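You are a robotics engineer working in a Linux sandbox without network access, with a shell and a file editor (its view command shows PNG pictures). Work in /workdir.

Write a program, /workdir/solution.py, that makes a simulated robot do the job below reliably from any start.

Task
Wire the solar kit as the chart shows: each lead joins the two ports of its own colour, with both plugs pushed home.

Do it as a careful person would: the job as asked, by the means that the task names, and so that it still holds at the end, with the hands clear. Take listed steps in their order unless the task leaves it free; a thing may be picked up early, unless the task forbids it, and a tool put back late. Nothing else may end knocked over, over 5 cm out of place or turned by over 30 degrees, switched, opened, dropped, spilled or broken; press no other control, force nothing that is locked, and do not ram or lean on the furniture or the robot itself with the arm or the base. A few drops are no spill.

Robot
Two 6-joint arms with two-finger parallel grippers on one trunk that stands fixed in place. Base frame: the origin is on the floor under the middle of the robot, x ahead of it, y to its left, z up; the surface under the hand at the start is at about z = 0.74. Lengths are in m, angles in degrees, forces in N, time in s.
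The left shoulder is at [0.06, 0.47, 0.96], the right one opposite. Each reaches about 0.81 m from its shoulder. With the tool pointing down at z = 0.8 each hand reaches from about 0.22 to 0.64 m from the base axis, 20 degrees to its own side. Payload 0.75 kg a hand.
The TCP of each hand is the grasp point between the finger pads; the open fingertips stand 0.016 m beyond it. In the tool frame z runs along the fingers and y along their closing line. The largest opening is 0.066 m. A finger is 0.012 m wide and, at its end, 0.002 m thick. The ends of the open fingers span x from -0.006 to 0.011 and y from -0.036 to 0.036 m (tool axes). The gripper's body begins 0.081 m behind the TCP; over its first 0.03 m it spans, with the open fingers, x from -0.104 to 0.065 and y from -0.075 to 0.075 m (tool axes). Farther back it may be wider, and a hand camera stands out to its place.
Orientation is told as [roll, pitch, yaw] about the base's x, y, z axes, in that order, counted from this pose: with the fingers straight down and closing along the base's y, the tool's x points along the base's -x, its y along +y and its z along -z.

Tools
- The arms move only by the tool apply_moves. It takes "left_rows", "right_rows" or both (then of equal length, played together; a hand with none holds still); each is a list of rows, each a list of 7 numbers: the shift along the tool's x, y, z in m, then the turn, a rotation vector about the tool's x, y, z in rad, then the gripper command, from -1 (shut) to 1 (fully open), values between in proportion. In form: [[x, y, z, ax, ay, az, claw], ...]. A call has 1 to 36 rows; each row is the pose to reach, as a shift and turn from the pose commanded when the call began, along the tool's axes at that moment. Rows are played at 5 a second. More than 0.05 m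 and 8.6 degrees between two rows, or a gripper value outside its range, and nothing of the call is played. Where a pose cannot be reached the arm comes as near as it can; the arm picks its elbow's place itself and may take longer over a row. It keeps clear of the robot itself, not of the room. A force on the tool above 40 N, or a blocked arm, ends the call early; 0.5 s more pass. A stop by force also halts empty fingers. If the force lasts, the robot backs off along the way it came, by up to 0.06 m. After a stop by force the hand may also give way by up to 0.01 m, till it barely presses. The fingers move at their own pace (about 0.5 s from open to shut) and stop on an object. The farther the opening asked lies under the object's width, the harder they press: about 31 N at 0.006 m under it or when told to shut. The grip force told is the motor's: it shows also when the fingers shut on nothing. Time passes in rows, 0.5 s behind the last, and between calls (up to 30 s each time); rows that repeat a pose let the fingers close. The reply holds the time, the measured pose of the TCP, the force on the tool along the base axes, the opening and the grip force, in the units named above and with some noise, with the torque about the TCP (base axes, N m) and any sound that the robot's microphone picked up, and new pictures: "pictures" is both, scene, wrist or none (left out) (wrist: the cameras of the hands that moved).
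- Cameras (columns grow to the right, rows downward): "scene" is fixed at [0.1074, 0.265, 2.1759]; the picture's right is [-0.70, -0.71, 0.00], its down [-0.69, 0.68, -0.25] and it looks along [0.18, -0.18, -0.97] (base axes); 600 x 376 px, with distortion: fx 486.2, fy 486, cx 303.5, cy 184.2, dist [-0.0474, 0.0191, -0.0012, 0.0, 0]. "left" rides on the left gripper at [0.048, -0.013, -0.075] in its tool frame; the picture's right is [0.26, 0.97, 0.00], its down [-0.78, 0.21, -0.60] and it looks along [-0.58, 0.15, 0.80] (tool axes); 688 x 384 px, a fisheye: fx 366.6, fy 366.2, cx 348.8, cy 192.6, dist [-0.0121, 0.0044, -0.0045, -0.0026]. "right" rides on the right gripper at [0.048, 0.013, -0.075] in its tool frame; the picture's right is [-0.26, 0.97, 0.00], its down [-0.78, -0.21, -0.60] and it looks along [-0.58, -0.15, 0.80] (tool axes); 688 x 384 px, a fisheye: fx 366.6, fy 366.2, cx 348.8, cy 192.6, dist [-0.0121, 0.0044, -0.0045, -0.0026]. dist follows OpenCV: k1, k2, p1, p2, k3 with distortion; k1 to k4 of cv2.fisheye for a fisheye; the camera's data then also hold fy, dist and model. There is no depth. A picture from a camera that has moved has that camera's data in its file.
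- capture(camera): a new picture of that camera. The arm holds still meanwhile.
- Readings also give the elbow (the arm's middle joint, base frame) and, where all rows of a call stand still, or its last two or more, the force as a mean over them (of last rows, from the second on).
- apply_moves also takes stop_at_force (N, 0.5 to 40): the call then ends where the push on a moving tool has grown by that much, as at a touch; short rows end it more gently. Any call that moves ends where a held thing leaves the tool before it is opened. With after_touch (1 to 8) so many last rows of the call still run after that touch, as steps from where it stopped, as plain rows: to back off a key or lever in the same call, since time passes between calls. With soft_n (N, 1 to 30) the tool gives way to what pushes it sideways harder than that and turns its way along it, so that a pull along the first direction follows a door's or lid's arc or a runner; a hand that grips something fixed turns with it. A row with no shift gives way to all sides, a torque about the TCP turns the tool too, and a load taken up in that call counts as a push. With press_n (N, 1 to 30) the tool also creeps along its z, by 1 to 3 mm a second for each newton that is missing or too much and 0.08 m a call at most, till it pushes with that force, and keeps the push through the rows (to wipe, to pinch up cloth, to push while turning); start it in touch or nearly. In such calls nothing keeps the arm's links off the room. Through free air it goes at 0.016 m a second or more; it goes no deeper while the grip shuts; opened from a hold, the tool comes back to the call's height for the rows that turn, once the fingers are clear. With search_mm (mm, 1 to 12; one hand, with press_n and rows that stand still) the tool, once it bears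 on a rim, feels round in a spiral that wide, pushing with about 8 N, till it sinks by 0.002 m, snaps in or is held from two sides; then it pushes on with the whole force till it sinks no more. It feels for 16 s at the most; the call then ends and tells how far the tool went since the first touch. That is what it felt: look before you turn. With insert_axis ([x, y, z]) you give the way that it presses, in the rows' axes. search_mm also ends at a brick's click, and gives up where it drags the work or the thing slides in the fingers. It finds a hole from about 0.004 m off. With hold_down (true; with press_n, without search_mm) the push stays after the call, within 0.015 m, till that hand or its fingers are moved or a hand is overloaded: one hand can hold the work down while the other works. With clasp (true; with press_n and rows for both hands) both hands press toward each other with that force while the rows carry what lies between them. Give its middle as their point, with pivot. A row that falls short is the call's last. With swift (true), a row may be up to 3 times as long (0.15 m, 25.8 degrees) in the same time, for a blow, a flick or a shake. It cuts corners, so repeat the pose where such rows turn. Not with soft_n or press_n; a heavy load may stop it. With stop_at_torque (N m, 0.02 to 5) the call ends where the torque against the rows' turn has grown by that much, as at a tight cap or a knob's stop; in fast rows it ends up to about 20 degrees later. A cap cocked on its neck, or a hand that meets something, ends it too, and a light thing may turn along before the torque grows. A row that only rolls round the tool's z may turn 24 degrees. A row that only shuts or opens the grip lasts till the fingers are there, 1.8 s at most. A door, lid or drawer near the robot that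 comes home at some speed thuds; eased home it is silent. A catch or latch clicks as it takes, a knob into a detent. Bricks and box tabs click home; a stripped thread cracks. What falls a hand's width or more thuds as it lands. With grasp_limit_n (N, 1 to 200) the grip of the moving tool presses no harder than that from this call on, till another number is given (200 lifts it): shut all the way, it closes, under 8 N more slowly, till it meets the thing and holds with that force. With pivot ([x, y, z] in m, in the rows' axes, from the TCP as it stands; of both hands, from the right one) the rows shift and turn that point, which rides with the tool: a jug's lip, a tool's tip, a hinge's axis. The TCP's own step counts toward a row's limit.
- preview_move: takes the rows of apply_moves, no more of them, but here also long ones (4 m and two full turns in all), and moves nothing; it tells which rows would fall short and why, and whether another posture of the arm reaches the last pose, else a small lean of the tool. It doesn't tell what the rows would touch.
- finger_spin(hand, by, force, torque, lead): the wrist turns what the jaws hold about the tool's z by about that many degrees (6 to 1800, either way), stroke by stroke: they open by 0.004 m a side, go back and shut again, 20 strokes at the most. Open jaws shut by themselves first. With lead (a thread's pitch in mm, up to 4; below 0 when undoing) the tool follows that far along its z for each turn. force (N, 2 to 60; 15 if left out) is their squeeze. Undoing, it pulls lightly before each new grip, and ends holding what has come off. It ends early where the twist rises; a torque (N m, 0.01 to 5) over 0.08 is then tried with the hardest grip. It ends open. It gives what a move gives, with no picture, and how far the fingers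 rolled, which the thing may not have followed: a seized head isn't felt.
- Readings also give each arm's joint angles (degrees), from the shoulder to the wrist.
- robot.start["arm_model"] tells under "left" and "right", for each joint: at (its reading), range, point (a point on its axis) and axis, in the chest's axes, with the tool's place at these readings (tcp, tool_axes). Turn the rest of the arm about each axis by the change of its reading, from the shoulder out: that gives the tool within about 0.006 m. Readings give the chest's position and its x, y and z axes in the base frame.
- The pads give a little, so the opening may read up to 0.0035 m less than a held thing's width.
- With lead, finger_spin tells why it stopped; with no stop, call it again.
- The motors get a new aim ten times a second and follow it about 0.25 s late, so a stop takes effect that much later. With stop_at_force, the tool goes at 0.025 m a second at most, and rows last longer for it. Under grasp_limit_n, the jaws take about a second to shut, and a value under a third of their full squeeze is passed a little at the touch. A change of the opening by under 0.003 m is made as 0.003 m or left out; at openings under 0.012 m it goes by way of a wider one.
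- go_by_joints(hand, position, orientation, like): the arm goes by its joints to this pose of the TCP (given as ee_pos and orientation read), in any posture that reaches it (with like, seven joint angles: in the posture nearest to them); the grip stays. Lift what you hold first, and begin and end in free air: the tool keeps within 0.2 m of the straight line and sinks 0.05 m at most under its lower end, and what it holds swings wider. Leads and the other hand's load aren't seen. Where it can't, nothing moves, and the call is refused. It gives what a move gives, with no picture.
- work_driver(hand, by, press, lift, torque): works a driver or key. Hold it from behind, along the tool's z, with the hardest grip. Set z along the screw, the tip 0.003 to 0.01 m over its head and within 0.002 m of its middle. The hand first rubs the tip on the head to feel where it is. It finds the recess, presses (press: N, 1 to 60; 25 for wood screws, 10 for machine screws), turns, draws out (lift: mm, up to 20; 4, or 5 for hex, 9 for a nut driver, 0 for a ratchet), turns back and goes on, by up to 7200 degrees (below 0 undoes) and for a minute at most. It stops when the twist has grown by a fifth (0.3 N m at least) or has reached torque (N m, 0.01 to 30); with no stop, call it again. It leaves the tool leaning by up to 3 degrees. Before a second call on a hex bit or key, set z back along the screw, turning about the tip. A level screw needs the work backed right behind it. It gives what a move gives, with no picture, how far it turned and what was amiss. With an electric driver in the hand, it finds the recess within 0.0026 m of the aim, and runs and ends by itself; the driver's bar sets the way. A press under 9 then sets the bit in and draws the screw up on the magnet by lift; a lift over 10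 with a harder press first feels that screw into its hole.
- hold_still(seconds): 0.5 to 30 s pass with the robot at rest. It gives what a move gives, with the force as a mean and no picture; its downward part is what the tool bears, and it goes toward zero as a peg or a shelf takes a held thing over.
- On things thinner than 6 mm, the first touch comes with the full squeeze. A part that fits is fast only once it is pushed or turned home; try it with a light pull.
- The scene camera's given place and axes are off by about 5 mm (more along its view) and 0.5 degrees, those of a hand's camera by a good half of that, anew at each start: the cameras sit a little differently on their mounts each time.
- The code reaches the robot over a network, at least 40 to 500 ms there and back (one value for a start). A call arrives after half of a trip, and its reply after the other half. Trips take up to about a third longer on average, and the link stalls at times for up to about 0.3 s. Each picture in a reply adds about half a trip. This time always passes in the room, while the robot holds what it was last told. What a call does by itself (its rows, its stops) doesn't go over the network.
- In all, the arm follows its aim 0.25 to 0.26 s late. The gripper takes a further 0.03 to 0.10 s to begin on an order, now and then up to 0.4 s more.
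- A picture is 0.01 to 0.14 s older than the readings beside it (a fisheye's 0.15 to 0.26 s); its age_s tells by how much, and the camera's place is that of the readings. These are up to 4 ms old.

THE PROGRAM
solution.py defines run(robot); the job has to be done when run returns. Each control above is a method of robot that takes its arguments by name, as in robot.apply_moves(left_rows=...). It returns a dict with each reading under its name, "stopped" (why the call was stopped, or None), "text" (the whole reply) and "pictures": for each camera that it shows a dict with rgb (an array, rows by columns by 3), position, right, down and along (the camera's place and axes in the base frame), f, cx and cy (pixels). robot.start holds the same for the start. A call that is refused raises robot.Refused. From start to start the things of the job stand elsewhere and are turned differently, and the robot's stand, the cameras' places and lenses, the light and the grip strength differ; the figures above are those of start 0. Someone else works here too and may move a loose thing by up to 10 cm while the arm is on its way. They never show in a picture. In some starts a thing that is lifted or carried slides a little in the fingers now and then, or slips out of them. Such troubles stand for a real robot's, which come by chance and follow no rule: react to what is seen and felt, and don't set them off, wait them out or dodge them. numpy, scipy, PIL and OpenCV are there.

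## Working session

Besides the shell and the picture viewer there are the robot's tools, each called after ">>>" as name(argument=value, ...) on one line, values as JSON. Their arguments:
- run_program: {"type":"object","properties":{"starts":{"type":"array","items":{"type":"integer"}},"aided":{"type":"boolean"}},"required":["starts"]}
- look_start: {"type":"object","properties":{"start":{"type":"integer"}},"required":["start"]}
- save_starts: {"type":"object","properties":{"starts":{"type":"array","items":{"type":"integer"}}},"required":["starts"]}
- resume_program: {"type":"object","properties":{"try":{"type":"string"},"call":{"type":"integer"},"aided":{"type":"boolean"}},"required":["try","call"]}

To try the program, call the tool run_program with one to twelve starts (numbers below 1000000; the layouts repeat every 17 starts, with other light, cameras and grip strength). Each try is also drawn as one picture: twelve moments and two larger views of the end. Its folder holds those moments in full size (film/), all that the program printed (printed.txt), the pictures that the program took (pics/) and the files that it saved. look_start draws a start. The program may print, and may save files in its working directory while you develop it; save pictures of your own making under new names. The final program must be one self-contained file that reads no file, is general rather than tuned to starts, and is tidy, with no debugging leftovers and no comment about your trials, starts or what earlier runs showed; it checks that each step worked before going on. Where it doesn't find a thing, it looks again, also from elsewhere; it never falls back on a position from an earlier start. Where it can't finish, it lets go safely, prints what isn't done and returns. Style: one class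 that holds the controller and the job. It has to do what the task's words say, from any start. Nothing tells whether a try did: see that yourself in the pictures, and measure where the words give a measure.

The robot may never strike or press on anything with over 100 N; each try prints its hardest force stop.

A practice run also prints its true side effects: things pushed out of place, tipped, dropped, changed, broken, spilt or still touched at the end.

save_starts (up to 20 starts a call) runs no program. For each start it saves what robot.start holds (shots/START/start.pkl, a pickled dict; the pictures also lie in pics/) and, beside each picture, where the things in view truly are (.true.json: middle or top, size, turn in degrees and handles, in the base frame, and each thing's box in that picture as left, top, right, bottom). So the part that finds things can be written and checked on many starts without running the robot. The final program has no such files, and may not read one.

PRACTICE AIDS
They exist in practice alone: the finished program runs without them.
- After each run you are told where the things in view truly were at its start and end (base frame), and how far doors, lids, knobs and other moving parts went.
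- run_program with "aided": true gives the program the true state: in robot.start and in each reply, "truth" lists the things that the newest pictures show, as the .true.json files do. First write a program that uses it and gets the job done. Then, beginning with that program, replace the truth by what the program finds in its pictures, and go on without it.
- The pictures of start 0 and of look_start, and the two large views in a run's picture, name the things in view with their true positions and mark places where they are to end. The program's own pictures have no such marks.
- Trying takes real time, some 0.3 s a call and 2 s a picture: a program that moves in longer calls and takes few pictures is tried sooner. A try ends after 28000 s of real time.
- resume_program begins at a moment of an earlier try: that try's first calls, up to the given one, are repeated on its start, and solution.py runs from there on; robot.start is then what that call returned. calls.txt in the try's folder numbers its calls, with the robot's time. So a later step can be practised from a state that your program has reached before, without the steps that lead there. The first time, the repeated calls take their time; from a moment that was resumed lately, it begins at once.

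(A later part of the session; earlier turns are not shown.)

```bash
cd /workdir && sed -n 330,622p src/b_zjob.py; cat src/z_dev.py
```

```text
        """A plug to take next, its port and its grip; None where no plug can be taken.

        The outer plug goes first only if its cord then keeps clear of the inner one."""
        side = np.sign(self.lanes[ports[0].colour] - self.middle)
        pairs = list(zip(sorted(plugs, key=lambda plug: side * plug.pose[1, 3]),
                         sorted(ports, key=lambda port: side * port.along)))
        if len(pairs) == 2 and side * (pairs[1][1].along - pairs[0][0].pose[1, 3]) > 0.035:
            pairs.reverse()
        for plug, port in pairs:
            grips = [grip for grip in self.direct_grips(plug.pose, port) if grip.worth > -np.inf]
            if grips and plug.crowding < most_crowding and not self.shut_in(plug):
                return plug, port, max(grips, key=lambda grip: grip.worth)
        return None

    # ------------------------------------------------------------ handling a plug

    def close_in(self, hand, grasp):
        """Bring the open fingers down along their own line, ease off the table, and shut them."""
        for back in (0.026, 0.010, 0):
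            before = self.reading[hand + "_force"][2]
            self.stroke(hand, shifted(grasp, z=-back))
            self.settle(hand, 0.6)
        load = self.reading[hand + "_force"][2] - before
        if load > 6:
            self.play({hand: [raised(self.aim[hand], load / UPWARD_STIFFNESS)] * 2})
        self.set_fingers(hand, 0.0)

    def take(self, hand, plug, hold, askew=np.eye(4)):
        """Grip a plug by its sides. Tells whether it sits squarely between the fingers."""
        self.snapped = False
        self.close_in(hand, plug.pose @ askew @ hold)
        if self.reading[hand + "_opening"] < 0.003:
            raise Trouble(f"the fingers missed the {plug.colour} plug")
        if not 0.0115 < self.reading[hand + "_opening"] < 0.0145:
            self.set_fingers(hand, NARROW_OPENING)
            return False
        found = (inverse(plug.pose) @ self.pose(hand))[:3, 3] * (1, 0, 1)
        self.held[hand] = Record(colour=plug.colour, grasp=self.pose(hand),
                                 hold=hand_pose(found, lean_of(hold)))
        return True

    def pick(self, plug, grip):
        """Look at a lying plug from close by and grip it; one on its edge is gripped aslant."""
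        hand = grip.hand
        grasp = turned(yaw=heading(plug.pose) + grip.twist, at=plug.pose[:3, 3]) @ grip.hold
        self.approach(hand, grasp, NARROW_OPENING + 0.0004 * abs(grip.twist))
        seen = best_fit(self.look(hand), plug.colour, plug.pose, DOUBT_LYING,
                        propped(plug.pose, plug.eye), DOUBT_PROPPED)
        if seen.score < 0.5:
            raise Trouble(f"the {plug.colour} plug is not where it was")
        seen.pose = turned(yaw=heading(seen.pose), at=seen.pose[:3, 3])
        seen.pose[2, 3] = max(seen.pose[2, 3], LYING)
        for tilt in (0, -22, 22):
            askew = turned(tilt, 0, grip.twist, (0, 0, 0.003 * bool(tilt)))
            if not tilt or self.margin(hand, seen.pose @ askew @ grip.hold) > 0:
                if self.take(hand, seen, grip.hold, askew):
                    return
        raise Trouble(f"the {plug.colour} plug does not lie flat and free")

    def held_pose(self, hand):
        return self.pose(hand) @ inverse(self.held[hand].hold)

    def measure_hold(self, hand):
        """Look how the plug sits in the fingers."""
        held = self.held[hand]
        if self.reading[hand + "_opening"] < 0.008:
            raise Trouble(f"the {held.colour} plug has slipped out")
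        view = self.look(hand, at_ports=True)
        square = hand_pose(held.hold[:3, 3] * (1, 0, 1), lean_of(held.hold))
        plug = fit_held(view, held.colour, self.pose(hand) @ inverse(square))
        hold = inverse(plug.pose) @ self.pose(hand)
        if not (plug.score > 0.5 and 22 < lean_of(hold) < 55
                and -0.005 < carried(hold, FINGERTIP)[0] < BODY[0]):
            raise Trouble(f"the {held.colour} plug has slipped")
        held.hold = hold

    def let_go(self, hand):
        """Open the fingers and draw them back along their own line."""
        self.set_fingers(hand, NARROW_OPENING)
        self.held.pop(hand, None)
        away = [shifted(self.pose(hand), z=-0.055), raised(self.pose(hand), 0.04)]
        self.move({hand: self.reachable(hand, away)[:1]}, pace=0.015, rest=1)

    def put_back(self, hand):
        """Take what a hand holds straight off the kit, and down to where it was picked up."""
        pose, grasp = self.pose(hand), self.held[hand].grasp
        self.stroke(hand, nudged(pose, (self.aloft(hand, pose) - pose)[:3, 3] * (1, 0, 0)))
        self.travel(hand, raised(grasp, 0.025))
        self.settle(hand)
        self.stroke(hand, raised(grasp, 0.004))
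        self.whereabouts[self.held[hand].colour] = grasp[:3, 3]

    # ------------------------------------------------------------ pushing a plug home

    def pin_at(self, hand, port):
        """How far the held pin is short of home, and how far across the port's axis."""
        x, *across = carried(inverse(self.home(port)) @ self.held_pose(hand), PIN_TIP) - PIN_TIP
        return -x, np.array(across)

    def holding(self, hand, port, short, across=(0, 0)):
        """The tool's pose that holds the plug there."""
        return shifted(self.home(port), -short, *across) @ self.held[hand].hold

    def press(self, hand, port, short, across, force):
        """Push along the pin, by aiming each soft joint as far on as that force bends it."""
        arm, (ahead, aside) = self.arm[hand], self.face[:3, :2].T
        angles = solve_joints(arm, self.holding(hand, port, short, across))
        lever = levers(arm, angles, carried(self.held_pose(hand), PIN_TIP))
        waist = force * lever[0] @ ahead
        excess = waist - np.clip(waist, -MOST_WAIST_TORQUE, MOST_WAIST_TORQUE)
        load = force * ahead - aside * excess / (lever[0] @ aside)
        return self.move({hand: [tool_at(arm, angles + lever @ load / JOINT_STIFFNESS)]}, 0.008, 1)

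    def line_up(self, hand, port, aim):
        """Bring the pin into the port's mouth in ever shorter strokes."""
        for count, (short, share) in enumerate(APPROACH + 2 * APPROACH[-1:], 1):
            self.stroke(hand, self.holding(hand, port, short, aim), pace=0.009)
            self.settle(hand, share)
            short, across = self.pin_at(hand, port)
            if count >= len(APPROACH) and np.linalg.norm(across - aim) < 0.0013:
                break
        if short > 2 * PIN_DEPTH or np.linalg.norm(across - aim) > 0.003:
            raise Trouble(f"something holds the {port.colour} plug back")
        outward = (SIDE[hand] * 0.0008, 0)
        self.stroke(hand, self.holding(hand, port, PIN_DEPTH - 0.001, aim + outward))

    def push(self, hand, port, aim, patience):
        """Push ever harder till the plug snaps in. A pin on the rim gets only so much force.

        The push tends to tip the plug's rear up, so the hand is held down against that."""
        start, (short, across) = None, self.pin_at(hand, port)
        for force in () if self.snapped else PUSH_FORCES:
            steer = aim + (across - aim) * (0.5, -0.5) - (0, 0.0005)
            free = self.press(hand, port, short - 0.001, steer, force)
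            before, (short, across) = short, self.pin_at(hand, port)
            start = short if start is None else start
            on_rim = force >= patience and short > max(PIN_DEPTH - 0.002, start - 0.002)
            bound = before - short < 0.0004 and np.linalg.norm(self.reading[hand + "_force"]) > 34
            if self.snapped or not free or on_rim or bound or across[1] - aim[1] > 0.003:
                break
        self.press(hand, port, short, across, 0)
        return self.snapped

    def draw_out(self, hand, port):
        """Pull the held plug back, ever harder, till its pin is clear of the port."""
        for force in PULL_FORCES:
            self.press(hand, port, self.pin_at(hand, port)[0] + 0.003, (0, 0), -force)
            if self.reading[hand + "_opening"] < 0.008:
                break
            if self.pin_at(hand, port)[0] > 2 * PIN_DEPTH:
                port.grip, port.home, self.snapped = None, False, False
                return self.stroke(hand, self.holding(hand, port, 0.05), pace=0.015)
        self.leave(hand, port)
        raise Trouble(f"the {port.colour} plug would not come out")

    def insert(self, hand, port):
        """Line the held plug up with the port and push it in; after a miss, try beside it."""
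        held, misses = self.held[hand], []
        port.roll, _ = self.roll_for(hand, held.hold, port)
        for patience in (16, 16, 20, 20, 26, 26):
            before = self.holding(hand, port, 0.085)
            self.travel(hand, raised(shifted(before, 0.012), 0.02), raised(before, -0.01))
            self.settle(hand)
            self.measure_hold(hand)
            port.roll, worth = self.roll_for(hand, held.hold, port)
            if worth == -np.inf:
                raise Trouble(f"the {held.colour} plug sits badly in the fingers")
            aim = next_aim(misses)
            self.line_up(hand, port, aim)
            misses.append(self.pin_at(hand, port)[1])
            if self.push(hand, port, aim, patience) or self.pin_at(hand, port)[0] < PIN_DEPTH / 2:
                return self.leave(hand, port)
            self.draw_out(hand, port)
        raise Trouble(f"the {held.colour} plug did not find its hole")

    def leave(self, hand, port):
        """Let go of a plug in its port, and see that it stays. It may snap in only then."""
        held = self.held[hand]
        port.grip = Record(hand=hand, hold=hand_pose(GRIP_POINT, lean_of(held.hold)),
                           grasp=held.grasp)
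        self.let_go(hand)
        port.home = port.sure = self.snapped
        self.check(port)

    def check(self, port):
        """Look whether a plug is in the port, and how deep; in doubt, look from farther off."""
        hand, home, fits = port.grip.hand, self.home(port), []
        while True:
            view = self.look(hand)
            fits.append(best_fit(view, port.colour, home, DOUBT_SEATED, [shifted(home, -0.005)],
                                 DOUBT_SEATED))
            bare = any(np.linalg.norm(ring.place - carried(home, (BODY[0], 0, 0))) < 0.015
                       for ring in find_rings(view, self.face))
            if bare or fits[-1].score > 0.5 or len(fits) > 1:
                break
            self.stroke(hand, raised(self.pose(hand), 0.04))
        plug = max(fits, key=lambda fit: fit.score)
        if bare or plug.score < 0.33:
            self.whereabouts[port.colour] = shifted(home, -0.04)[:3, 3]
            port.grip, port.home = None, False
            raise Trouble(f"a {port.colour} plug has come out")
        short = -(inverse(home) @ plug.pose)[0, 3]
        port.home &= short < (0.006 if port.sure else 0.003) or plug.score < 0.5
        return Record(colour=port.colour, pose=shifted(home, -np.clip(short, 0, PIN_DEPTH)))

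    def inspect(self, port):
        """Go to a seated plug and look at it."""
        self.approach(port.grip.hand, shifted(self.home(port) @ port.grip.hold, z=-0.005),
                      PORT_OPENING)
        return self.check(port)

    def push_again(self, port):
        """A plug that is gripped askew binds in its port; a new grip frees it."""
        hand = port.grip.hand
        if not self.take(hand, self.inspect(port), port.grip.hold):
            self.let_go(hand)
            raise Trouble(f"a cord is in the way of the {port.colour} plug")
        self.held[hand].grasp = port.grip.grasp
        if self.push(hand, port, np.zeros(2), 20):
            return self.leave(hand, port)
        self.draw_out(hand, port)
        self.insert(hand, port)

    # ------------------------------------------------------------ the job

    def advance(self, colour, setbacks):
        """Push one plug of a lead home or, where none can be taken, lay the lead better."""
        ports = [port for port in self.ports_of(colour) if not port.home]
        for port in ports:
            if port.grip:
                return self.push_again(port)
        plugs = self.find(colour) if setbacks % 4 != 3 else []
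        choice = self.choose(plugs, ports, 0.2 + 0.15 * setbacks)
        if not choice or len(plugs) < len(ports) and not setbacks:
            return self.rearrange(ports[0], whole=len(ports) == 2 and setbacks % 3 != 1)
        plug, port, grip = choice
        self.pick(plug, grip)
        for mate in plugs:
            if mate is not plug:
                self.whereabouts[colour] = mate.pose[:3, 3]
        self.insert(grip.hand, port)

    def attempt(self, step, *arguments):
        """Do a step; if it goes wrong, set down what the hands hold and open them."""
        try:
            step(*arguments)
        except Trouble as trouble:
            print(trouble)
            for hand in HANDS:
                with suppress(Trouble):
                    if hand in self.held and self.reading[hand + "_opening"] > 0.001:
                        self.put_back(hand)
                with suppress(Trouble):
                    if self.opening[hand] < CORD_OPENING:
                        self.let_go(hand)
            self.held.clear()

    def plugs_home(self, colour):
        return sum(port.home for port in self.ports_of(colour))

    def wire(self, colour):
        setbacks = 0
        for _ in range(10):
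            before = self.plugs_home(colour)
            if before == 2:
                break
            self.attempt(self.advance, colour, setbacks)
            setbacks = 0 if self.plugs_home(colour) > before else setbacks + 1

    def wire_all(self):
        """Wire the leads from the middle out, look at every plug again, and mend what is amiss."""
        for _ in range(3):
            for colour in self.lanes:
                self.wire(colour)
            for port in sorted(self.ports, key=lambda port: port.along):
                if port.grip:
                    self.attempt(self.inspect, port)
            if all(self.plugs_home(colour) == 2 for colour in self.lanes):
                break

    def run(self):
        self.attempt(self.survey_kit)
        if self.lanes:
            self.attempt(self.sort_leads)
            self.wire_all()
            for hand in HANDS:
                self.attempt(self.park, hand)
        left = [colour for colour in COLOURS if self.plugs_home(colour) < 2]
        print("Not wired: " + ", ".join(left) if left else "All leads are wired.")


def run(robot):
    SolarKitWiring(robot).run()


# ======================= development wrapper
import pickle as _pickle, time as _time, traceback as _tb, sys as _sys, os as _os
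np.set_printoptions(linewidth=220,suppress=True,precision=1)
_LOG=dict(calls=[],views=[],fits=[],events=[])
_print=print; _files={}
def _file(name,mode):
    if name not in _files: _files[name]=open(name,mode)
    return _files[name]
def print(*a): _print(*a,file=_file('log.txt','w'),flush=True)
class _Abort(Exception): pass
class _Robot:
    def __init__(s,r): s.r=r; s.start=r.start; s.Refused=r.Refused; s.n=0; s.truth=[]
    def __getattr__(s,name):
        f=getattr(s.r,name)
        def call(**k):
            try: rep=f(**k)
            finally: s.n+=1
            s.truth=rep.get('truth',[])
            _LOG['calls'].append((name,k,{'n':s.n,**{a:b for a,b in rep.items() if a!='pictures'}}))
            if name=='capture':
                p=rep['pictures'][k['camera']]
                f2=_file('pics.pkl','wb'); _LOG.setdefault('index',{})[s.n]=f2.tell()
                _pickle.dump(dict(p,rgb=cv2.imencode('.png',np.asarray(p['rgb'],np.uint8))[1],truth=s.truth),f2); f2.flush()
            return rep
        return call
def _say(w,*a): print('%3d %5.0f'%(w.robot.n,w.reading['t']),*a)
def _extra(r): return [l.replace('the force on the tool passed its limit at','force').split('(the read')[0].split('; the comm')[0][:90] for l in r['text'].split('\n') if not l.startswith(('left_','right_','t:','chest','left joints','right joints','stops so far','taken','truth'))] or ''
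def _wrap(name,before=None,after=None):
    if not hasattr(SolarKitWiring,name): return
    f=getattr(SolarKitWiring,name)
    def g(w,*a,**k):
        if before: before(w,*a,**k)
        r=f(w,*a,**k)
        if after: after(w,r,*a,**k)
        return r
    setattr(SolarKitWiring,name,g)
def _callers():
    f=_sys._getframe(2); out=[]
    while f:
        if not f.f_code.co_name.startswith(('_','<')) and f.f_code.co_name not in ('g','move','stroke'): out.append(f.f_code.co_name)
        f=f.f_back
    return out
def _state(w,hand):
    m=gap(w.goal[hand],w.pose(hand)); r=w.reading
    return '%s P%s miss%s F%s op %.1f'%(hand[0],(w.pose(hand)[:3,3]*1000).round(),m[:3]*1000,np.round(r[hand+'_force']),r[hand+'_opening']*1000)
def _view(w,v,hand,*a,**k):
    v.n=w.robot.n; v.tool=w.pose(hand)
    _LOG['views'].append({k:x for k,x in vars(v).items() if k in ('n','hand','pose','read','joints','lens','focal','middle','tool')})
    _LOG['views'][-1].update(caller=_callers()[0],face=w.face,seated=[(p.colour,w.home(p)) for p in w.ports if p.grip])
_wrap('look',after=_view)
def _moved(w,ok,goals,*a,**k):
    caller=_callers()[0]
    for hand in goals:
        if caller=='line_up' and hand in w.held:
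            s,c=w.pin_at(hand,w._port); w._trail.append('%.1f(%.1f,%.1f)'%(s*1000,*(c*1000)))
        if caller!='press' and (not ok or caller in _VERBOSE or _extra(w.reading)): _say(w,'    ',caller,_state(w,hand),_extra(w.reading))
_VERBOSE={'set_fingers'}
_wrap('move',after=_moved)
def _pressed(w,r,hand,port,short,across,force):
    s,c=w.pin_at(hand,port); t=w.reading['text']
    w._trail.append('F%d:%.1f(%.1f,%.1f)[%.0f]%s'%(force,s*1000,*(c*1000),np.linalg.norm(w.reading[hand+'_force']),_extra(w.reading)))
    if force==0: _say(w,'     push',' '.join(w._trail[3:] if w._trail[0][0]!='F' else w._trail)); w._trail=[]
_wrap('press',after=_pressed)
def _logfit(name):
    f=globals()[name]
    def g(view,colour,guess,*a,**k):
        r=f(view,colour,guess,*a,**k); caller=_sys._getframe(1).f_code.co_name
        if caller in ('best_fit','<genexpr>','fit_held'): return r
        _LOG['fits'].append(dict(n=getattr(view,'n',None) or _W.robot.n,caller=caller,colour=colour,guess=guess,pose=r.pose,score=r.score))
        if caller!='find_plugs':
            d=gap(inverse(guess)@r.pose,np.eye(4)); print('%3d       '%_W.robot.n,'    fit',caller,colour,'%.2f'%r.score,d[:3]*1000,np.degrees(d[3:]),_true(r))
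        return r
    globals()[name]=g
_logfit('fit_plug'); _logfit('best_fit'); _logfit('fit_held')
def _true(p):
    T=[t for t in _W.robot.truth if t['name']==p.colour+' plug']
    if not T: return ''
    t=min(T,key=lambda t:np.linalg.norm(t['centre']-p.pose[:3,3])); return 'true%s yaw%+.0f tilt%d'%(((t['centre']-p.pose[:3,3])*1000).round(),(t['yaw']-heading(p.pose))%180-90,t['tilt'])
_pp=lambda p:'%s(%.0f,%.0f,%.0f)%.2f/%.2f'%(p.colour[:3],p.pose[0,3]*1000,p.pose[1,3]*1000,heading(p.pose),p.score,getattr(p,'crowding',0))
_lean=lambda h:np.degrees(np.arctan2(h[0,2],-h[2,2]))
_wrap('scan',after=lambda w,plugs,colour,slant:_say(w,'  scan',colour,slant,(w.whereabouts[colour][:2]*1000).round(),' '.join(map(_pp,plugs))))
_wrap('pick',before=lambda w,p,g,*a,**k:_say(w,'PICK',g.hand,_pp(p),'lean %.0f twist %d worth %.1f'%(_lean(g.hold),g.twist,g.worth)))
def _traced(w,r,views):
    _LOG['events'].append(dict(kind='sweep',n=w.robot.n,views=[v.n for v in views],leads={c:vars(l) for c,l in w.leads.items()}))
    _say(w,'  sweep',' '.join('%s(%.0f,%.0f|%.0f%s)'%(c[:3],*(w.whereabouts[c][:2]*1000),l.along.max()*1000,'*'*bool(w.is_in_lane(l))+'<'*len(l.buried)) for c,l in w.leads.items()))
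_wrap('trace',after=_traced)
def _carry(w,way):
    g=way.grip; _save(w)
    _LOG['events'].append(dict(kind='carry',n=w.robot.n,hand=g.hand,colour=g.lead.colour,spot=g.spot,grasp=g.grasp,route=way.route))
    _say(w,'CARRY',g.hand,g.lead.colour,'at',(g.spot[:2,3]*1000).round(),'%.0f'%heading(g.pinch),'len %.0f'%(g.length*1000),'to',(way.route[-1][:2,3]*1000).round(),'worth %.1f/%.1f'%(g.worth,way.worth))
_wrap('carry',before=_carry)
_wrap('rearrange',before=lambda w,port,whole:_say(w,'REARRANGE',port.colour,whole))
_wrap('put_back',before=lambda w,hand:_say(w,'PUT BACK',hand))
def _ins(w,hand,port):
    w._port=port; w._trail=[]; _say(w,'INSERT',hand,port.colour,'%.0f'%(port.along*1000),'roll %.0f worth %.1f'%w.roll_for(hand,w.held[hand].hold,port))
_wrap('insert',before=_ins)
def _again(word):
    def f(w,port): w._port=port; w._trail=[]; _say(w,word,port.colour)
    return f
_wrap('push_again',before=_again('AGAIN'))
def _drawn(w,*a): _say(w,'     DRAW',' '.join(w._trail)); w._trail=[]
_wrap('draw_out',after=_drawn)
_wrap('leave',after=lambda w,r,hand,port,*a:_say(w,'WIRED' if port.home else 'STARTED' if port.grip else 'EMPTY',port.colour))
def _sorted(w,*a): w._sorted=True
_wrap('wire_all',before=_sorted)
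def _held_picture(w,r,hand,port,*a):
    if r and _HELD_PICTURE:
        v=w.look(hand); _LOG['events'].append(dict(kind='snap',n=w.robot.n,hand=hand,colour=port.colour,home=w.home(port),tool=w.pose(hand),hold=w.held[hand].hold))
_HELD_PICTURE=False
_wrap('push',after=_held_picture)
def _cal(w,*a):
    _say(w,'CAL',len(w.sightings),w.face[:3,3]*1000,'%.2f'%heading(w.face),' '.join('%s%d/%d'%(p.colour[:3],round(float(p.along)*1000),p.seen) for p in sorted(w.ports,key=lambda p:-p.along)))
_wrap('survey_kit',after=_cal)
def _save(w):
    if _SCENE: w.robot.capture(camera='scene')
    _pickle.dump({k:v for k,v in vars(w).items() if k not in ('robot','reading')},open('ck_%d.pkl'%w.robot.n,'wb'))
def _checkpoint(w,*a):
    _save(w); _say(w,'== ADVANCE',*a)
    w._steps=getattr(w,'_steps',0)+1
    if w._steps-1.5*sum(p.home for p in w.ports)>_PATIENCE: raise _Abort()
_SCENE=True; _PATIENCE=14
_wrap('advance',before=_checkpoint)
def run(robot):
    global _W
    t=_time.process_time(); print(_time.ctime()); _W=w=SolarKitWiring(_Robot(robot))
    if robot.start['t']>1:
        name=open('/workdir/dev/resume.txt').read().strip(); vars(w).update(_pickle.load(open(name,'rb'))); w._steps=1.5*sum(p.home for p in w.ports)
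        w.robot.n=int(name.split('ck_')[1][:-4])
    try: globals().get('experiment',(lambda w:(getattr(w,'_sorted',0) or w.attempt(w.sort_leads),w.wire_all(),w.park('left'),w.park('right'))) if w.ports else SolarKitWiring.run)(w)
    except Exception: print(_tb.format_exc())
    _cal(w); print(_time.ctime(),'cpu %.0f'%(_time.process_time()-t),'wired',sum(p.home for p in w.ports))
    _print('wired',sum(p.home for p in w.ports),'t %.0f'%w.reading['t'],'steps',getattr(w,'_steps',0))
    w.robot.capture(camera='scene')
    _LOG['end']=dict(face=w.face,errors=w.errors,ports=[vars(p) for p in w.ports],sightings=[vars(s) for s in w.sightings])
    _pickle.dump(_LOG,open('log.pkl','wb'))
```

```bash
cd /workdir && cat src/a_plug.py; cat dev/push.py; cat dev/sum.sh; ls runs
```

```text
# ---------------------------------------------------------------- plugs in pictures

def plug_distance(points):
    """How far points in a plug's frame lie outside its body, pin, sleeve and cord."""
    body = np.linalg.norm(np.maximum(np.abs(points) - BODY + ROUNDING, 0), axis=-1) - ROUNDING
    radius = np.interp(-points[..., 0] - BODY[0], [-0.001, 0, SLEEVE_LENGTH],
                       [PIN_RADIUS, *SLEEVE_RADII])
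    stem = np.linalg.norm(points[..., 1:], axis=-1) - radius
    return np.minimum(body, np.maximum(stem, points[..., 0] - BODY[0] - PIN_LENGTH))


def plug_edges():
    """The rounded edges of body and sleeve, as middles, directions and radii."""
    edges = [(np.insert(signs, axis, share) * (BODY - ROUNDING), np.eye(3)[axis], ROUNDING)
             for axis, count in enumerate((10, 6, 6)) for signs in product((-1.0, 1.0), repeat=2)
             for share in np.linspace(-1, 1, count)]
    edges += [((-BODY[0] - share * SLEEVE_LENGTH, 0, 0), np.eye(3)[0],
               np.interp(share, (0, 1), SLEEVE_RADII)) for share in np.linspace(0.25, 0.9, 4)]
    return [np.array(column) for column in zip(*edges * 2)]


PLUG_EDGES = plug_edges()


def plug_outline(eye):
    """Points on a plug's outline and their normals, for an eye; all in the plug's frame."""
    middles, along, radii = PLUG_EDGES
    normals = unit(np.cross(middles - eye, along))
    normals[len(normals) // 2:] *= -1
    points = middles + radii[:, None] * normals
    past = unit(points - eye)[:, None] * np.linspace(-0.05, 0.05, 41)[:, None]
    free = plug_distance(past + (points + 0.0007 * normals)[:, None]).min(1) > 0.0005
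    return points[free], normals[free]


def likeness(rgb, colour):
    """How much of a lead's colour the pixels hold, beyond what wood or its gloss could."""
    own = np.float32(COLOURS[colour])
    others = unit(np.float32([WOOD] if colour == "white" else [WOOD, GLOSS]))
    tests = own - (others @ own)[:, None] * others
    amount = (rgb @ (tests.T / (tests @ own))).min(-1)
    if colour == "white":
        amount = np.minimum(amount, rgb.sum(-1) / own.sum() - 0.12)
    return 0.08 * np.log(amount.clip(0) + 0.08)


def fit_plug(view, colour, guess, doubt, reach=0.004):
    """Fit a plug's outline to a picture, from a guess with this doubt in its own axes.

    The score is the share of the outline that lies on an edge of the plug's colour."""
    if colour not in view.likeness:
        view.likeness[colour] = likeness(view.smooth, colour)
    image, change = view.likeness[colour], np.zeros(6)
    for wide in reach * np.array([1, 0.7, 0.5, 0.35, 0.25, 0.25]):
        pose = guess @ frame(change[:3], change[3:])
        eye = carried(inverse(pose), view.pose[:3, 3])
        points, normals = plug_outline(eye)
        if len(points) < 10:
            return Record(colour=colour, pose=guess, score=0.0)
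        pixel = np.linalg.norm(eye) / view.focal[0]
        steps = np.arange(-wide - 3 * pixel, wide + 3 * pixel, pixel / 3)
        pixels = project(view, carried(pose, points[:, None] + steps[:, None] * normals[:, None]))
        fall = -7.5 * ndimage.gaussian_filter1d(sample(image, pixels), 3, order=1, mode="nearest")
        best = (fall * np.exp(-0.5 * (steps / (1.2 * wide)) ** 2)).argmax(1)
        weight = np.clip(fall[np.arange(len(best)), best] / 0.03, 0, 1)
        sharp = np.linalg.norm(np.gradient(sample(view.smooth, pixels), axis=1), axis=-1)
        best = (sharp * np.exp(-0.5 * ((steps - steps[best, None]) / (2 * pixel)) ** 2)).argmax(1)
        weight *= in_picture(view, pixels).all(1)
        slopes = np.c_[normals, np.cross(points, normals)]
        step, noise = np.zeros(6), max(1.4 * pixel, 0.0003)
        for _ in range(8):
            error = steps[best] - slopes @ step
            trust = slopes.T * weight / (1 + (error / max(wide / 3, noise / 2)) ** 2) / noise ** 2
            step = np.linalg.solve(trust @ slopes + np.diag(doubt ** -2.0),
                                   trust @ steps[best] - change / doubt ** 2)
        change += step
    agrees = weight * (np.abs(error) < max(1.5 * pixel, 0.0005))
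    return Record(colour=colour, pose=guess @ frame(change[:3], change[3:]), score=float(agrees.mean()))


def best_fit(view, colour, likely, doubt, others, wider):
    """Fit from the likely pose and, if that fits poorly, from other guesses with a wider doubt."""
    best = fit_plug(view, colour, likely, doubt)
    if best.score < 0.8:
        other = max((fit_plug(view, colour, guess, wider) for guess in others),
                    key=lambda plug: plug.score)
        best = other if other.score > best.score + 0.08 else best
    return best


def fit_held(view, colour, likely):
    """Fit a plug between the fingers, where it may have tipped or slid."""
    fits = []
    for handicap, slides, pitches in ((0, [0], [0]), (0.03, [0], (-9, 9)),
                                      (0.08, (-0.006, 0, 0.006), (-18, 0, 18))):
        for x, pitch in product(slides, pitches):
            plug = fit_plug(view, colour, likely @ turned(pitch=pitch, at=(x, 0, 0)), DOUBT_HELD)
            fits.append((plug.score - handicap, plug))
        best = max(fits, key=lambda fit: fit[0])[1]
        if handicap and best.score > 0.7:
            break
    return best


def propped(pose, eye):
    """Poses of a plug resting on cords that look much like this one from the eye."""
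    toward = (eye - pose[:3, 3]) / (eye[2] - pose[2, 3])
    return [nudged(pose, toward * (LYING + height - pose[2, 3])) @ turned(roll, pitch)
            for height in (0.002, 0.009, 0.017)
            for roll, pitch in ((0, 0), (0, 12), (0, -12), (-28, 0), (28, 0))]


def tints(rgb):
    """Redness and blueness, in units of the table's own grain, and brightness."""
    red, green, blue = np.moveaxis(np.log(np.asarray(rgb, np.float32) + 4), -1, 0)
    return np.stack([(red - green) / 0.03, (blue - green) / 0.06, red], -1)


def lead_pixels(rgb):
    """For each pixel the index of the lead colour that it shows; -1 for none, NaN for a finger.

    Light changes the colours, but hardly the way in which they differ from the table's."""
    coarse = rgb[4::8, 4::8]
    plain = (np.linalg.norm(chroma(coarse) - chroma(WOOD), axis=-1) < 0.08) & (coarse[..., 0] > 50)
    usual = np.median(tints(coarse[plain]), 0) if plain.sum() > 30 else tints(WOOD)
    table = ndimage.median_filter(np.where(plain[..., None], tints(coarse), usual), (11, 11, 1))
    apart = tints(rgb) - cv2.resize(table, rgb.shape[1::-1])
    tint, light, level = apart[..., :2], apart[..., 2], rgb.max(-1) / np.exp(usual[2])
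    labels = (tint @ unit((tints(list(COLOURS.values())) - tints(WOOD))[:, :2]).T).argmax(-1)
    cold = np.isin(labels, (LABEL["white"], LABEL["blue"]))
    labels[cold] = np.where(light[cold] > -0.15, LABEL["white"], LABEL["blue"])
    least = np.array([LEAST_TINT[colour] for colour in COLOURS])[labels] - 10 * light.clip(-0.3, 0)
    least += 4 * (cold & (level < 0.5))
    labels[(np.linalg.norm(tint, axis=-1) < least) | (level < 0.25)] = -1
    # In glare, only the rim of an orange plug differs from the wood.
    rimmed = cv2.morphologyEx(np.uint8(labels == LABEL["orange"]), cv2.MORPH_CLOSE,
                              cv2.getStructuringElement(cv2.MORPH_ELLIPSE, (29, 29)))
    labels[(rimmed > 0) & (labels < 0) & ((light > 0.04) | (rgb[..., 0] > 250))] = LABEL["orange"]
    hidden = ndimage.binary_opening((level < 0.42) & (labels < 0), np.ones((13, 13)))
    hidden = ndimage.binary_dilation(hidden, iterations=3) & (labels < 0)
    return np.where(hidden, np.nan, labels).astype(np.float32)


def labels_at(view, points):
    """The lead colours that a picture shows at these places; -1 for none, NaN outside it."""
    pixels = project(view, points)
    inside = in_picture(view, pixels)
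    column, row = np.moveaxis(np.where(inside[..., None], pixels.round(), 0).astype(int), -1, 0)
    return np.where(inside, view.labels[row, column], np.nan)


def hidden_by(view, pose, points, beyond=0.002):
    """Whether the camera sees these points through a plug at this pose, or close by it."""
    eye, points = (carried(inverse(pose), place) for place in (view.pose[:3, 3], points))
    along = np.linalg.norm(eye) + np.arange(-0.03, 0.031, 0.003)[:, None]
    return plug_distance(eye + unit(points - eye)[..., None, :] * along).min(-1) < beyond


def crowding(view, plug):
    """Share of the room that the fingers need at a plug in which other things lie."""
    beside, top = (carried(plug.pose, list(product(np.arange(-0.02, 0.015, 0.002), across, [z])))
                   for across, z in ((np.r_[-16:-8:2, 10:18:2] / 1000, -0.003),
                                     ((-0.003, 0, 0.003), BODY[2])))
    cords = labels_at(view, beside[~hidden_by(view, plug.pose, beside)]) >= 0
    over = labels_at(view, top[hidden_by(view, plug.pose, top, -0.001)])
    return cords.mean() + np.mean((over >= 0) & (over != LABEL[plug.colour]))


def is_solid(view, plug):
    """Whether a fitted outline is all in sight and filled with its colour, but for cords on it."""
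    body = list(product(np.arange(-0.013, 0.013, 0.001), (-0.004, -0.002, 0, 0.002, 0.004), [0.005]))
    sleeve = [(x, 0, 0) for x in np.arange(-0.026, -0.014, 0.001)]
    shown = labels_at(view, carried(plug.pose, body + sleeve))
    return (np.mean(shown == LABEL[plug.colour]) > 0.55 and np.mean(shown < 0) < 0.15
            and np.mean(np.isnan(shown)) < 0.03)


def table_places(middle, reach, kit_front, step=0.002):
    """A grid of places on the table, round a middle and short of the kit."""
    low = np.maximum(middle[:2] - reach, (kit_front - TABLE_DEPTH, -TABLE_HALF_WIDTH))
    high = np.minimum(middle[:2] + reach, (kit_front - 0.01, TABLE_HALF_WIDTH))
    return np.stack(np.meshgrid(*map(np.arange, low, high, (step, step)), CORD_LYING), -1)[:, :, 0]


def find_plugs(view, colour, kit_front, seated):
    """The plugs of a colour that lie near the camera, leaving out those at the seated poses."""
    eye = view.pose[:3, 3]
    places = table_places(eye, 0.3, kit_front) + (0, 0, LYING - CORD_LYING)
    thick = ndimage.uniform_filter(1.0 * (labels_at(view, places) == LABEL[colour]), 7) > 0.55
    middles = places[thick & (np.linalg.norm(places - eye, axis=-1) < 1.45 * (eye[2] - TABLE))]
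    middles = middles[::1 + len(middles) // 800]
    for pose in seated:
        middles = middles[~hidden_by(view, pose, middles)]
    within = [(x, y, 0.002, 1.0) for x in (-0.012, -0.004, 0.004, 0.012) for y in (-0.005, 0.005)]
    within += [(x, 0, -0.001, 0.9) for x in (-0.020, -0.025, -0.030, -0.036)]
    around = [(x, y, 0, -0.6) for x in (-0.026, -0.010, 0.010) for y in (-0.014, 0.014)]
    around += [(x, y, 0, -0.45) for x in (0.026, 0.034) for y in (-0.007, -0.003, 0, 0.003, 0.007)]
    probes, worth = np.split(np.array(within + around), [3], axis=1)
    yaws = np.arange(0, 360, 10)
    probes = np.array([carried(turned(yaw=yaw), probes) for yaw in yaws])
    shown = labels_at(view, middles[:, None, None] + probes)
    match = np.where(np.isnan(shown), 0.3, shown == LABEL[colour]) @ worth[:, 0]
    plugs = []
    for _ in range(4):
        if not match.size or match.max() < 7:
            break
        place, turn = np.unravel_index(match.argmax(), match.shape)
        guess = turned(yaw=yaws[turn], at=middles[place])
        plug = best_fit(view, colour, guess, DOUBT_FOUND, propped(guess, eye)[::5], DOUBT_PROPPED)
        match[np.linalg.norm(middles - middles[place], axis=1) < 0.008] = 0
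        if plug.score > 0.55 and is_solid(view, plug) and all(
                plug_distance(carried(inverse(other.pose), plug.pose[:3, 3])) > 0.004
                for other in plugs):
            plug.crowding, plug.eye = crowding(view, plug), eye
            plugs.append(plug)
            match[plug_distance(carried(inverse(plug.pose), middles)) < 0.005] = 0
    return plugs


def next_aim(misses):
    """Where a hole most likely is, across a port, given where the pin did not go in."""
    places = np.stack(np.meshgrid(*[np.arange(-0.004, 0.0041, 0.00025)] * 2), -1)
    chance = np.exp(-0.5 * (places ** 2).sum(-1) / 0.0012 ** 2)
    for miss in misses:
        chance *= 1 - 0.85 * np.exp(-(((places - miss) ** 2).sum(-1) / 0.0018 ** 2) ** 2)
    return places.reshape(-1, 2)[ndimage.gaussian_filter(chance, 4).argmax()]


# ---------------------------------------------------------------- cords in pictures

def fused_labels(views, points):
    """The lead colours at these places, each as the nearest camera that sees it shows it."""
    shown = np.array([labels_at(view, points) for view in views])
    ranges = np.array([np.linalg.norm(points - view.pose[:3, 3], axis=-1) for view in views])
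    nearest = np.where(np.isnan(shown), np.inf, ranges).argmin(0)
    return np.take_along_axis(shown, nearest[None], 0)[0]


def areas(mask):
    """For each cell of a mask the size of the patch that it belongs to."""
    patches, _ = ndimage.label(mask, np.ones((3, 3)))
    return np.bincount(patches.ravel())[patches] * mask


def trace_lead(colour, places, labels, anchor):
    """A lead's points, how far along its cord each is from a loose plug, and where it is buried.

    The anchor is where the cord leaves a seated plug, if there is one. None if it is not seen."""
    own = areas(labels == LABEL[colour]) >= 10
    points, bulk = places[own], areas(ndimage.gaussian_filter(1.0 * own, 2.5) > 0.7)[own]
    if len(points) < 100:
        return None
    tree = KDTree(points)
    steps = tree.sparse_distance_matrix(tree, 0.04).tocsr()
    steps.data += 2 * (steps.data - 0.012).clip(0)
    _, parts = connected_components(steps)
    sizes = np.bincount(parts)[parts]
    away = 1.0 * sizes if anchor is None else np.linalg.norm(points - anchor, axis=1)

    def walk(starts):
        return np.nan_to_num(dijkstra(steps, indices=starts, min_only=True), posinf=np.nan)

    # The plugs are a lead's thick parts or, where these hardly show, the far ends of its cord.
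    along = walk(np.nanargmax(walk(np.where(sizes == sizes.max(), away, np.inf).argmin())))
    ends = (along < 0.03) | (along > np.nanmax(along) - 0.03) & (anchor is None)
    bulk *= (sizes > sizes.max() / 3) & (away > 0.03)
    if bulk.max() > (25 if np.nanmax(along) > 0.37 else 8):
        ends = bulk > bulk.max() / 3
    along = walk(np.flatnonzero(ends))
    first, second = (points[index] for index in minimum_spanning_tree(steps).nonzero())
    gaps = (first + second)[np.linalg.norm(first - second, axis=1) > 0.005] / 2
    cells = np.round((gaps - places[0, 0]) / (places[1, 1, 0] - places[0, 0, 0])).astype(int)
    over = labels[cells[:, 1], cells[:, 0]]
    return Record(colour=colour, points=points[along < 1], along=along[along < 1], anchor=anchor,
                  buried=gaps[(over >= 0) & (over != LABEL[colour])])


def cord_poses(points, places):
    """Poses that lie along a cord, which is given by its points, near these places."""
    weight = np.exp(-0.5 * (distance_matrix(places, points) / 0.006) ** 2)
    middles = weight @ points / weight.sum(1, keepdims=True)
    offsets = (points - middles[:, None]) @ (1, 1j, 0)
    yaws = np.angle((weight * offsets ** 2).sum(1), deg=True) / 2
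    return np.array([turned(yaw=yaw, at=middle) for yaw, middle in zip(yaws, middles)])


def covered(poses, points, back, ahead, aside):
    """How many of the points lie in a box about each pose."""
    x, y, _ = np.moveaxis((points - poses[:, None, :3, 3]) @ poses[:, :3, :3], -1, 0)
    return ((x > -back) & (x < ahead) & (np.abs(y) < aside)).sum(1)
# push.py RUN colour FIRST LAST
exec(open('/workdir/dev/env.py').read())
def show(name,colour,a,b):
    R=Run(name); start=int(R.dir.split("start")[-1])
    w=SolarKitWiring(Fake(start)); w.errors=R.log['end']['errors']
    calls={c[2]['n']:c for c in R.log['calls']}
    print(name)
    for s in states2(R,start):
        if a<=s.n<=b:
            P=w.correction(s.hand,s.q)@s.tool
            T=[t for t in calls[s.n][2].get('truth',[]) if t['name']==colour+' plug']
            t=min(T,key=lambda t:np.linalg.norm(t['centre']-P[:3,3])) if T else None
            e=Rotation.from_matrix(P[:3,:3]@FINGERS_DOWN[:3,:3]).as_euler('yxz',degrees=True)
            print(s.n,s.hand[0],s.rows,'P',(P[:3,3]*1000).round(1),e.round(1),'F',s.W[:3].round(),'M',s.W[3:].round(1),'op',round(calls[s.n][2][s.hand+'_opening']*1000,1),t and ((np.array(t['centre'])*1000),t['yaw'],t['tilt']),'snap'*('snap' in s.text),'' if s.whole else 'STOP')
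    return t
if __name__=='__main__':
    a=sys.argv[1:]
    while a: t=show(a[0],a[1],int(a[2]),int(a[3])); a=a[4:]
    print(t)
#!/bin/sh
# sum.sh RUN... : only what is out of the ordinary
for r in "$@"; do echo "== $r"; python - runs/$r*/log.txt <<'PY'
import sys,re
L=open(sys.argv[1]).read().split('\n'); out=[]; carries=[]
for i,l in enumerate(L):
    s=l.replace('stopped in row','row').replace(' (left hand)','').replace(' (right hand)','')
    if ' CARRY ' in l and not any('ADVANCE' in x for x in L[:i]): p=l.split(); carries.append(p[3][0]+p[4][0].upper()+'>'+re.search(r'to \[\s*\S+\s+(\S+)\.\]',l).group(1)); continue
    if ' INSERT ' in l: ins=' '.join(l.split()[3:6])
    if ' push ' in l:
        if 'snap' in l and 'force' not in l: continue
        out.append(l[:4]+ins+' '+' '.join(s.split()[3:][-9:])[-150:]); continue
    if re.match(r'\s*\d+\s+\d+ (WIRED|PICK|INSERT|== ADV|  scan|  sweep|CAL)',l) or ' fit ' in l or ' DRAW' in l or not l.strip() or l.startswith('Sat') and 'cpu' not in l or l.startswith('Sun') and 'cpu' not in l: continue
    if 'set_fingers' in l and "['" not in l and '["' not in l: continue
    out.append(re.sub(r'\s+',' ',s)[:170])
print(len(carries),' '.join(carries)); print('\n'.join(out))
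PY
done
002_start3
003_start3
004_start3
005_start3
007_start3
008_start3
009_start3
010_start3
011_start3
012_start3
013_start11
013_start3
014_start0
014_start1
014_start2
014_start4
014_start5
014_start6
015_start5
016_start0
016_start1
016_start2
016_start3
016_start4
016_start5
016_start6
016_start7
016_start8
017_start11
017_start14
017_start26
017_start27
017_start29
017_start30
017_start32
017_start33
017_start36
017_start4
018_start11
018_start26
018_start32
018_start4
019_start11
019_start14
019_start26
019_start30
019_start32
019_start4
020_start51
020_start52
020_start53
020_start54
020_start56
020_start57
021_start51
021_start52
021_start53
021_start54
021_start56
021_start57
```

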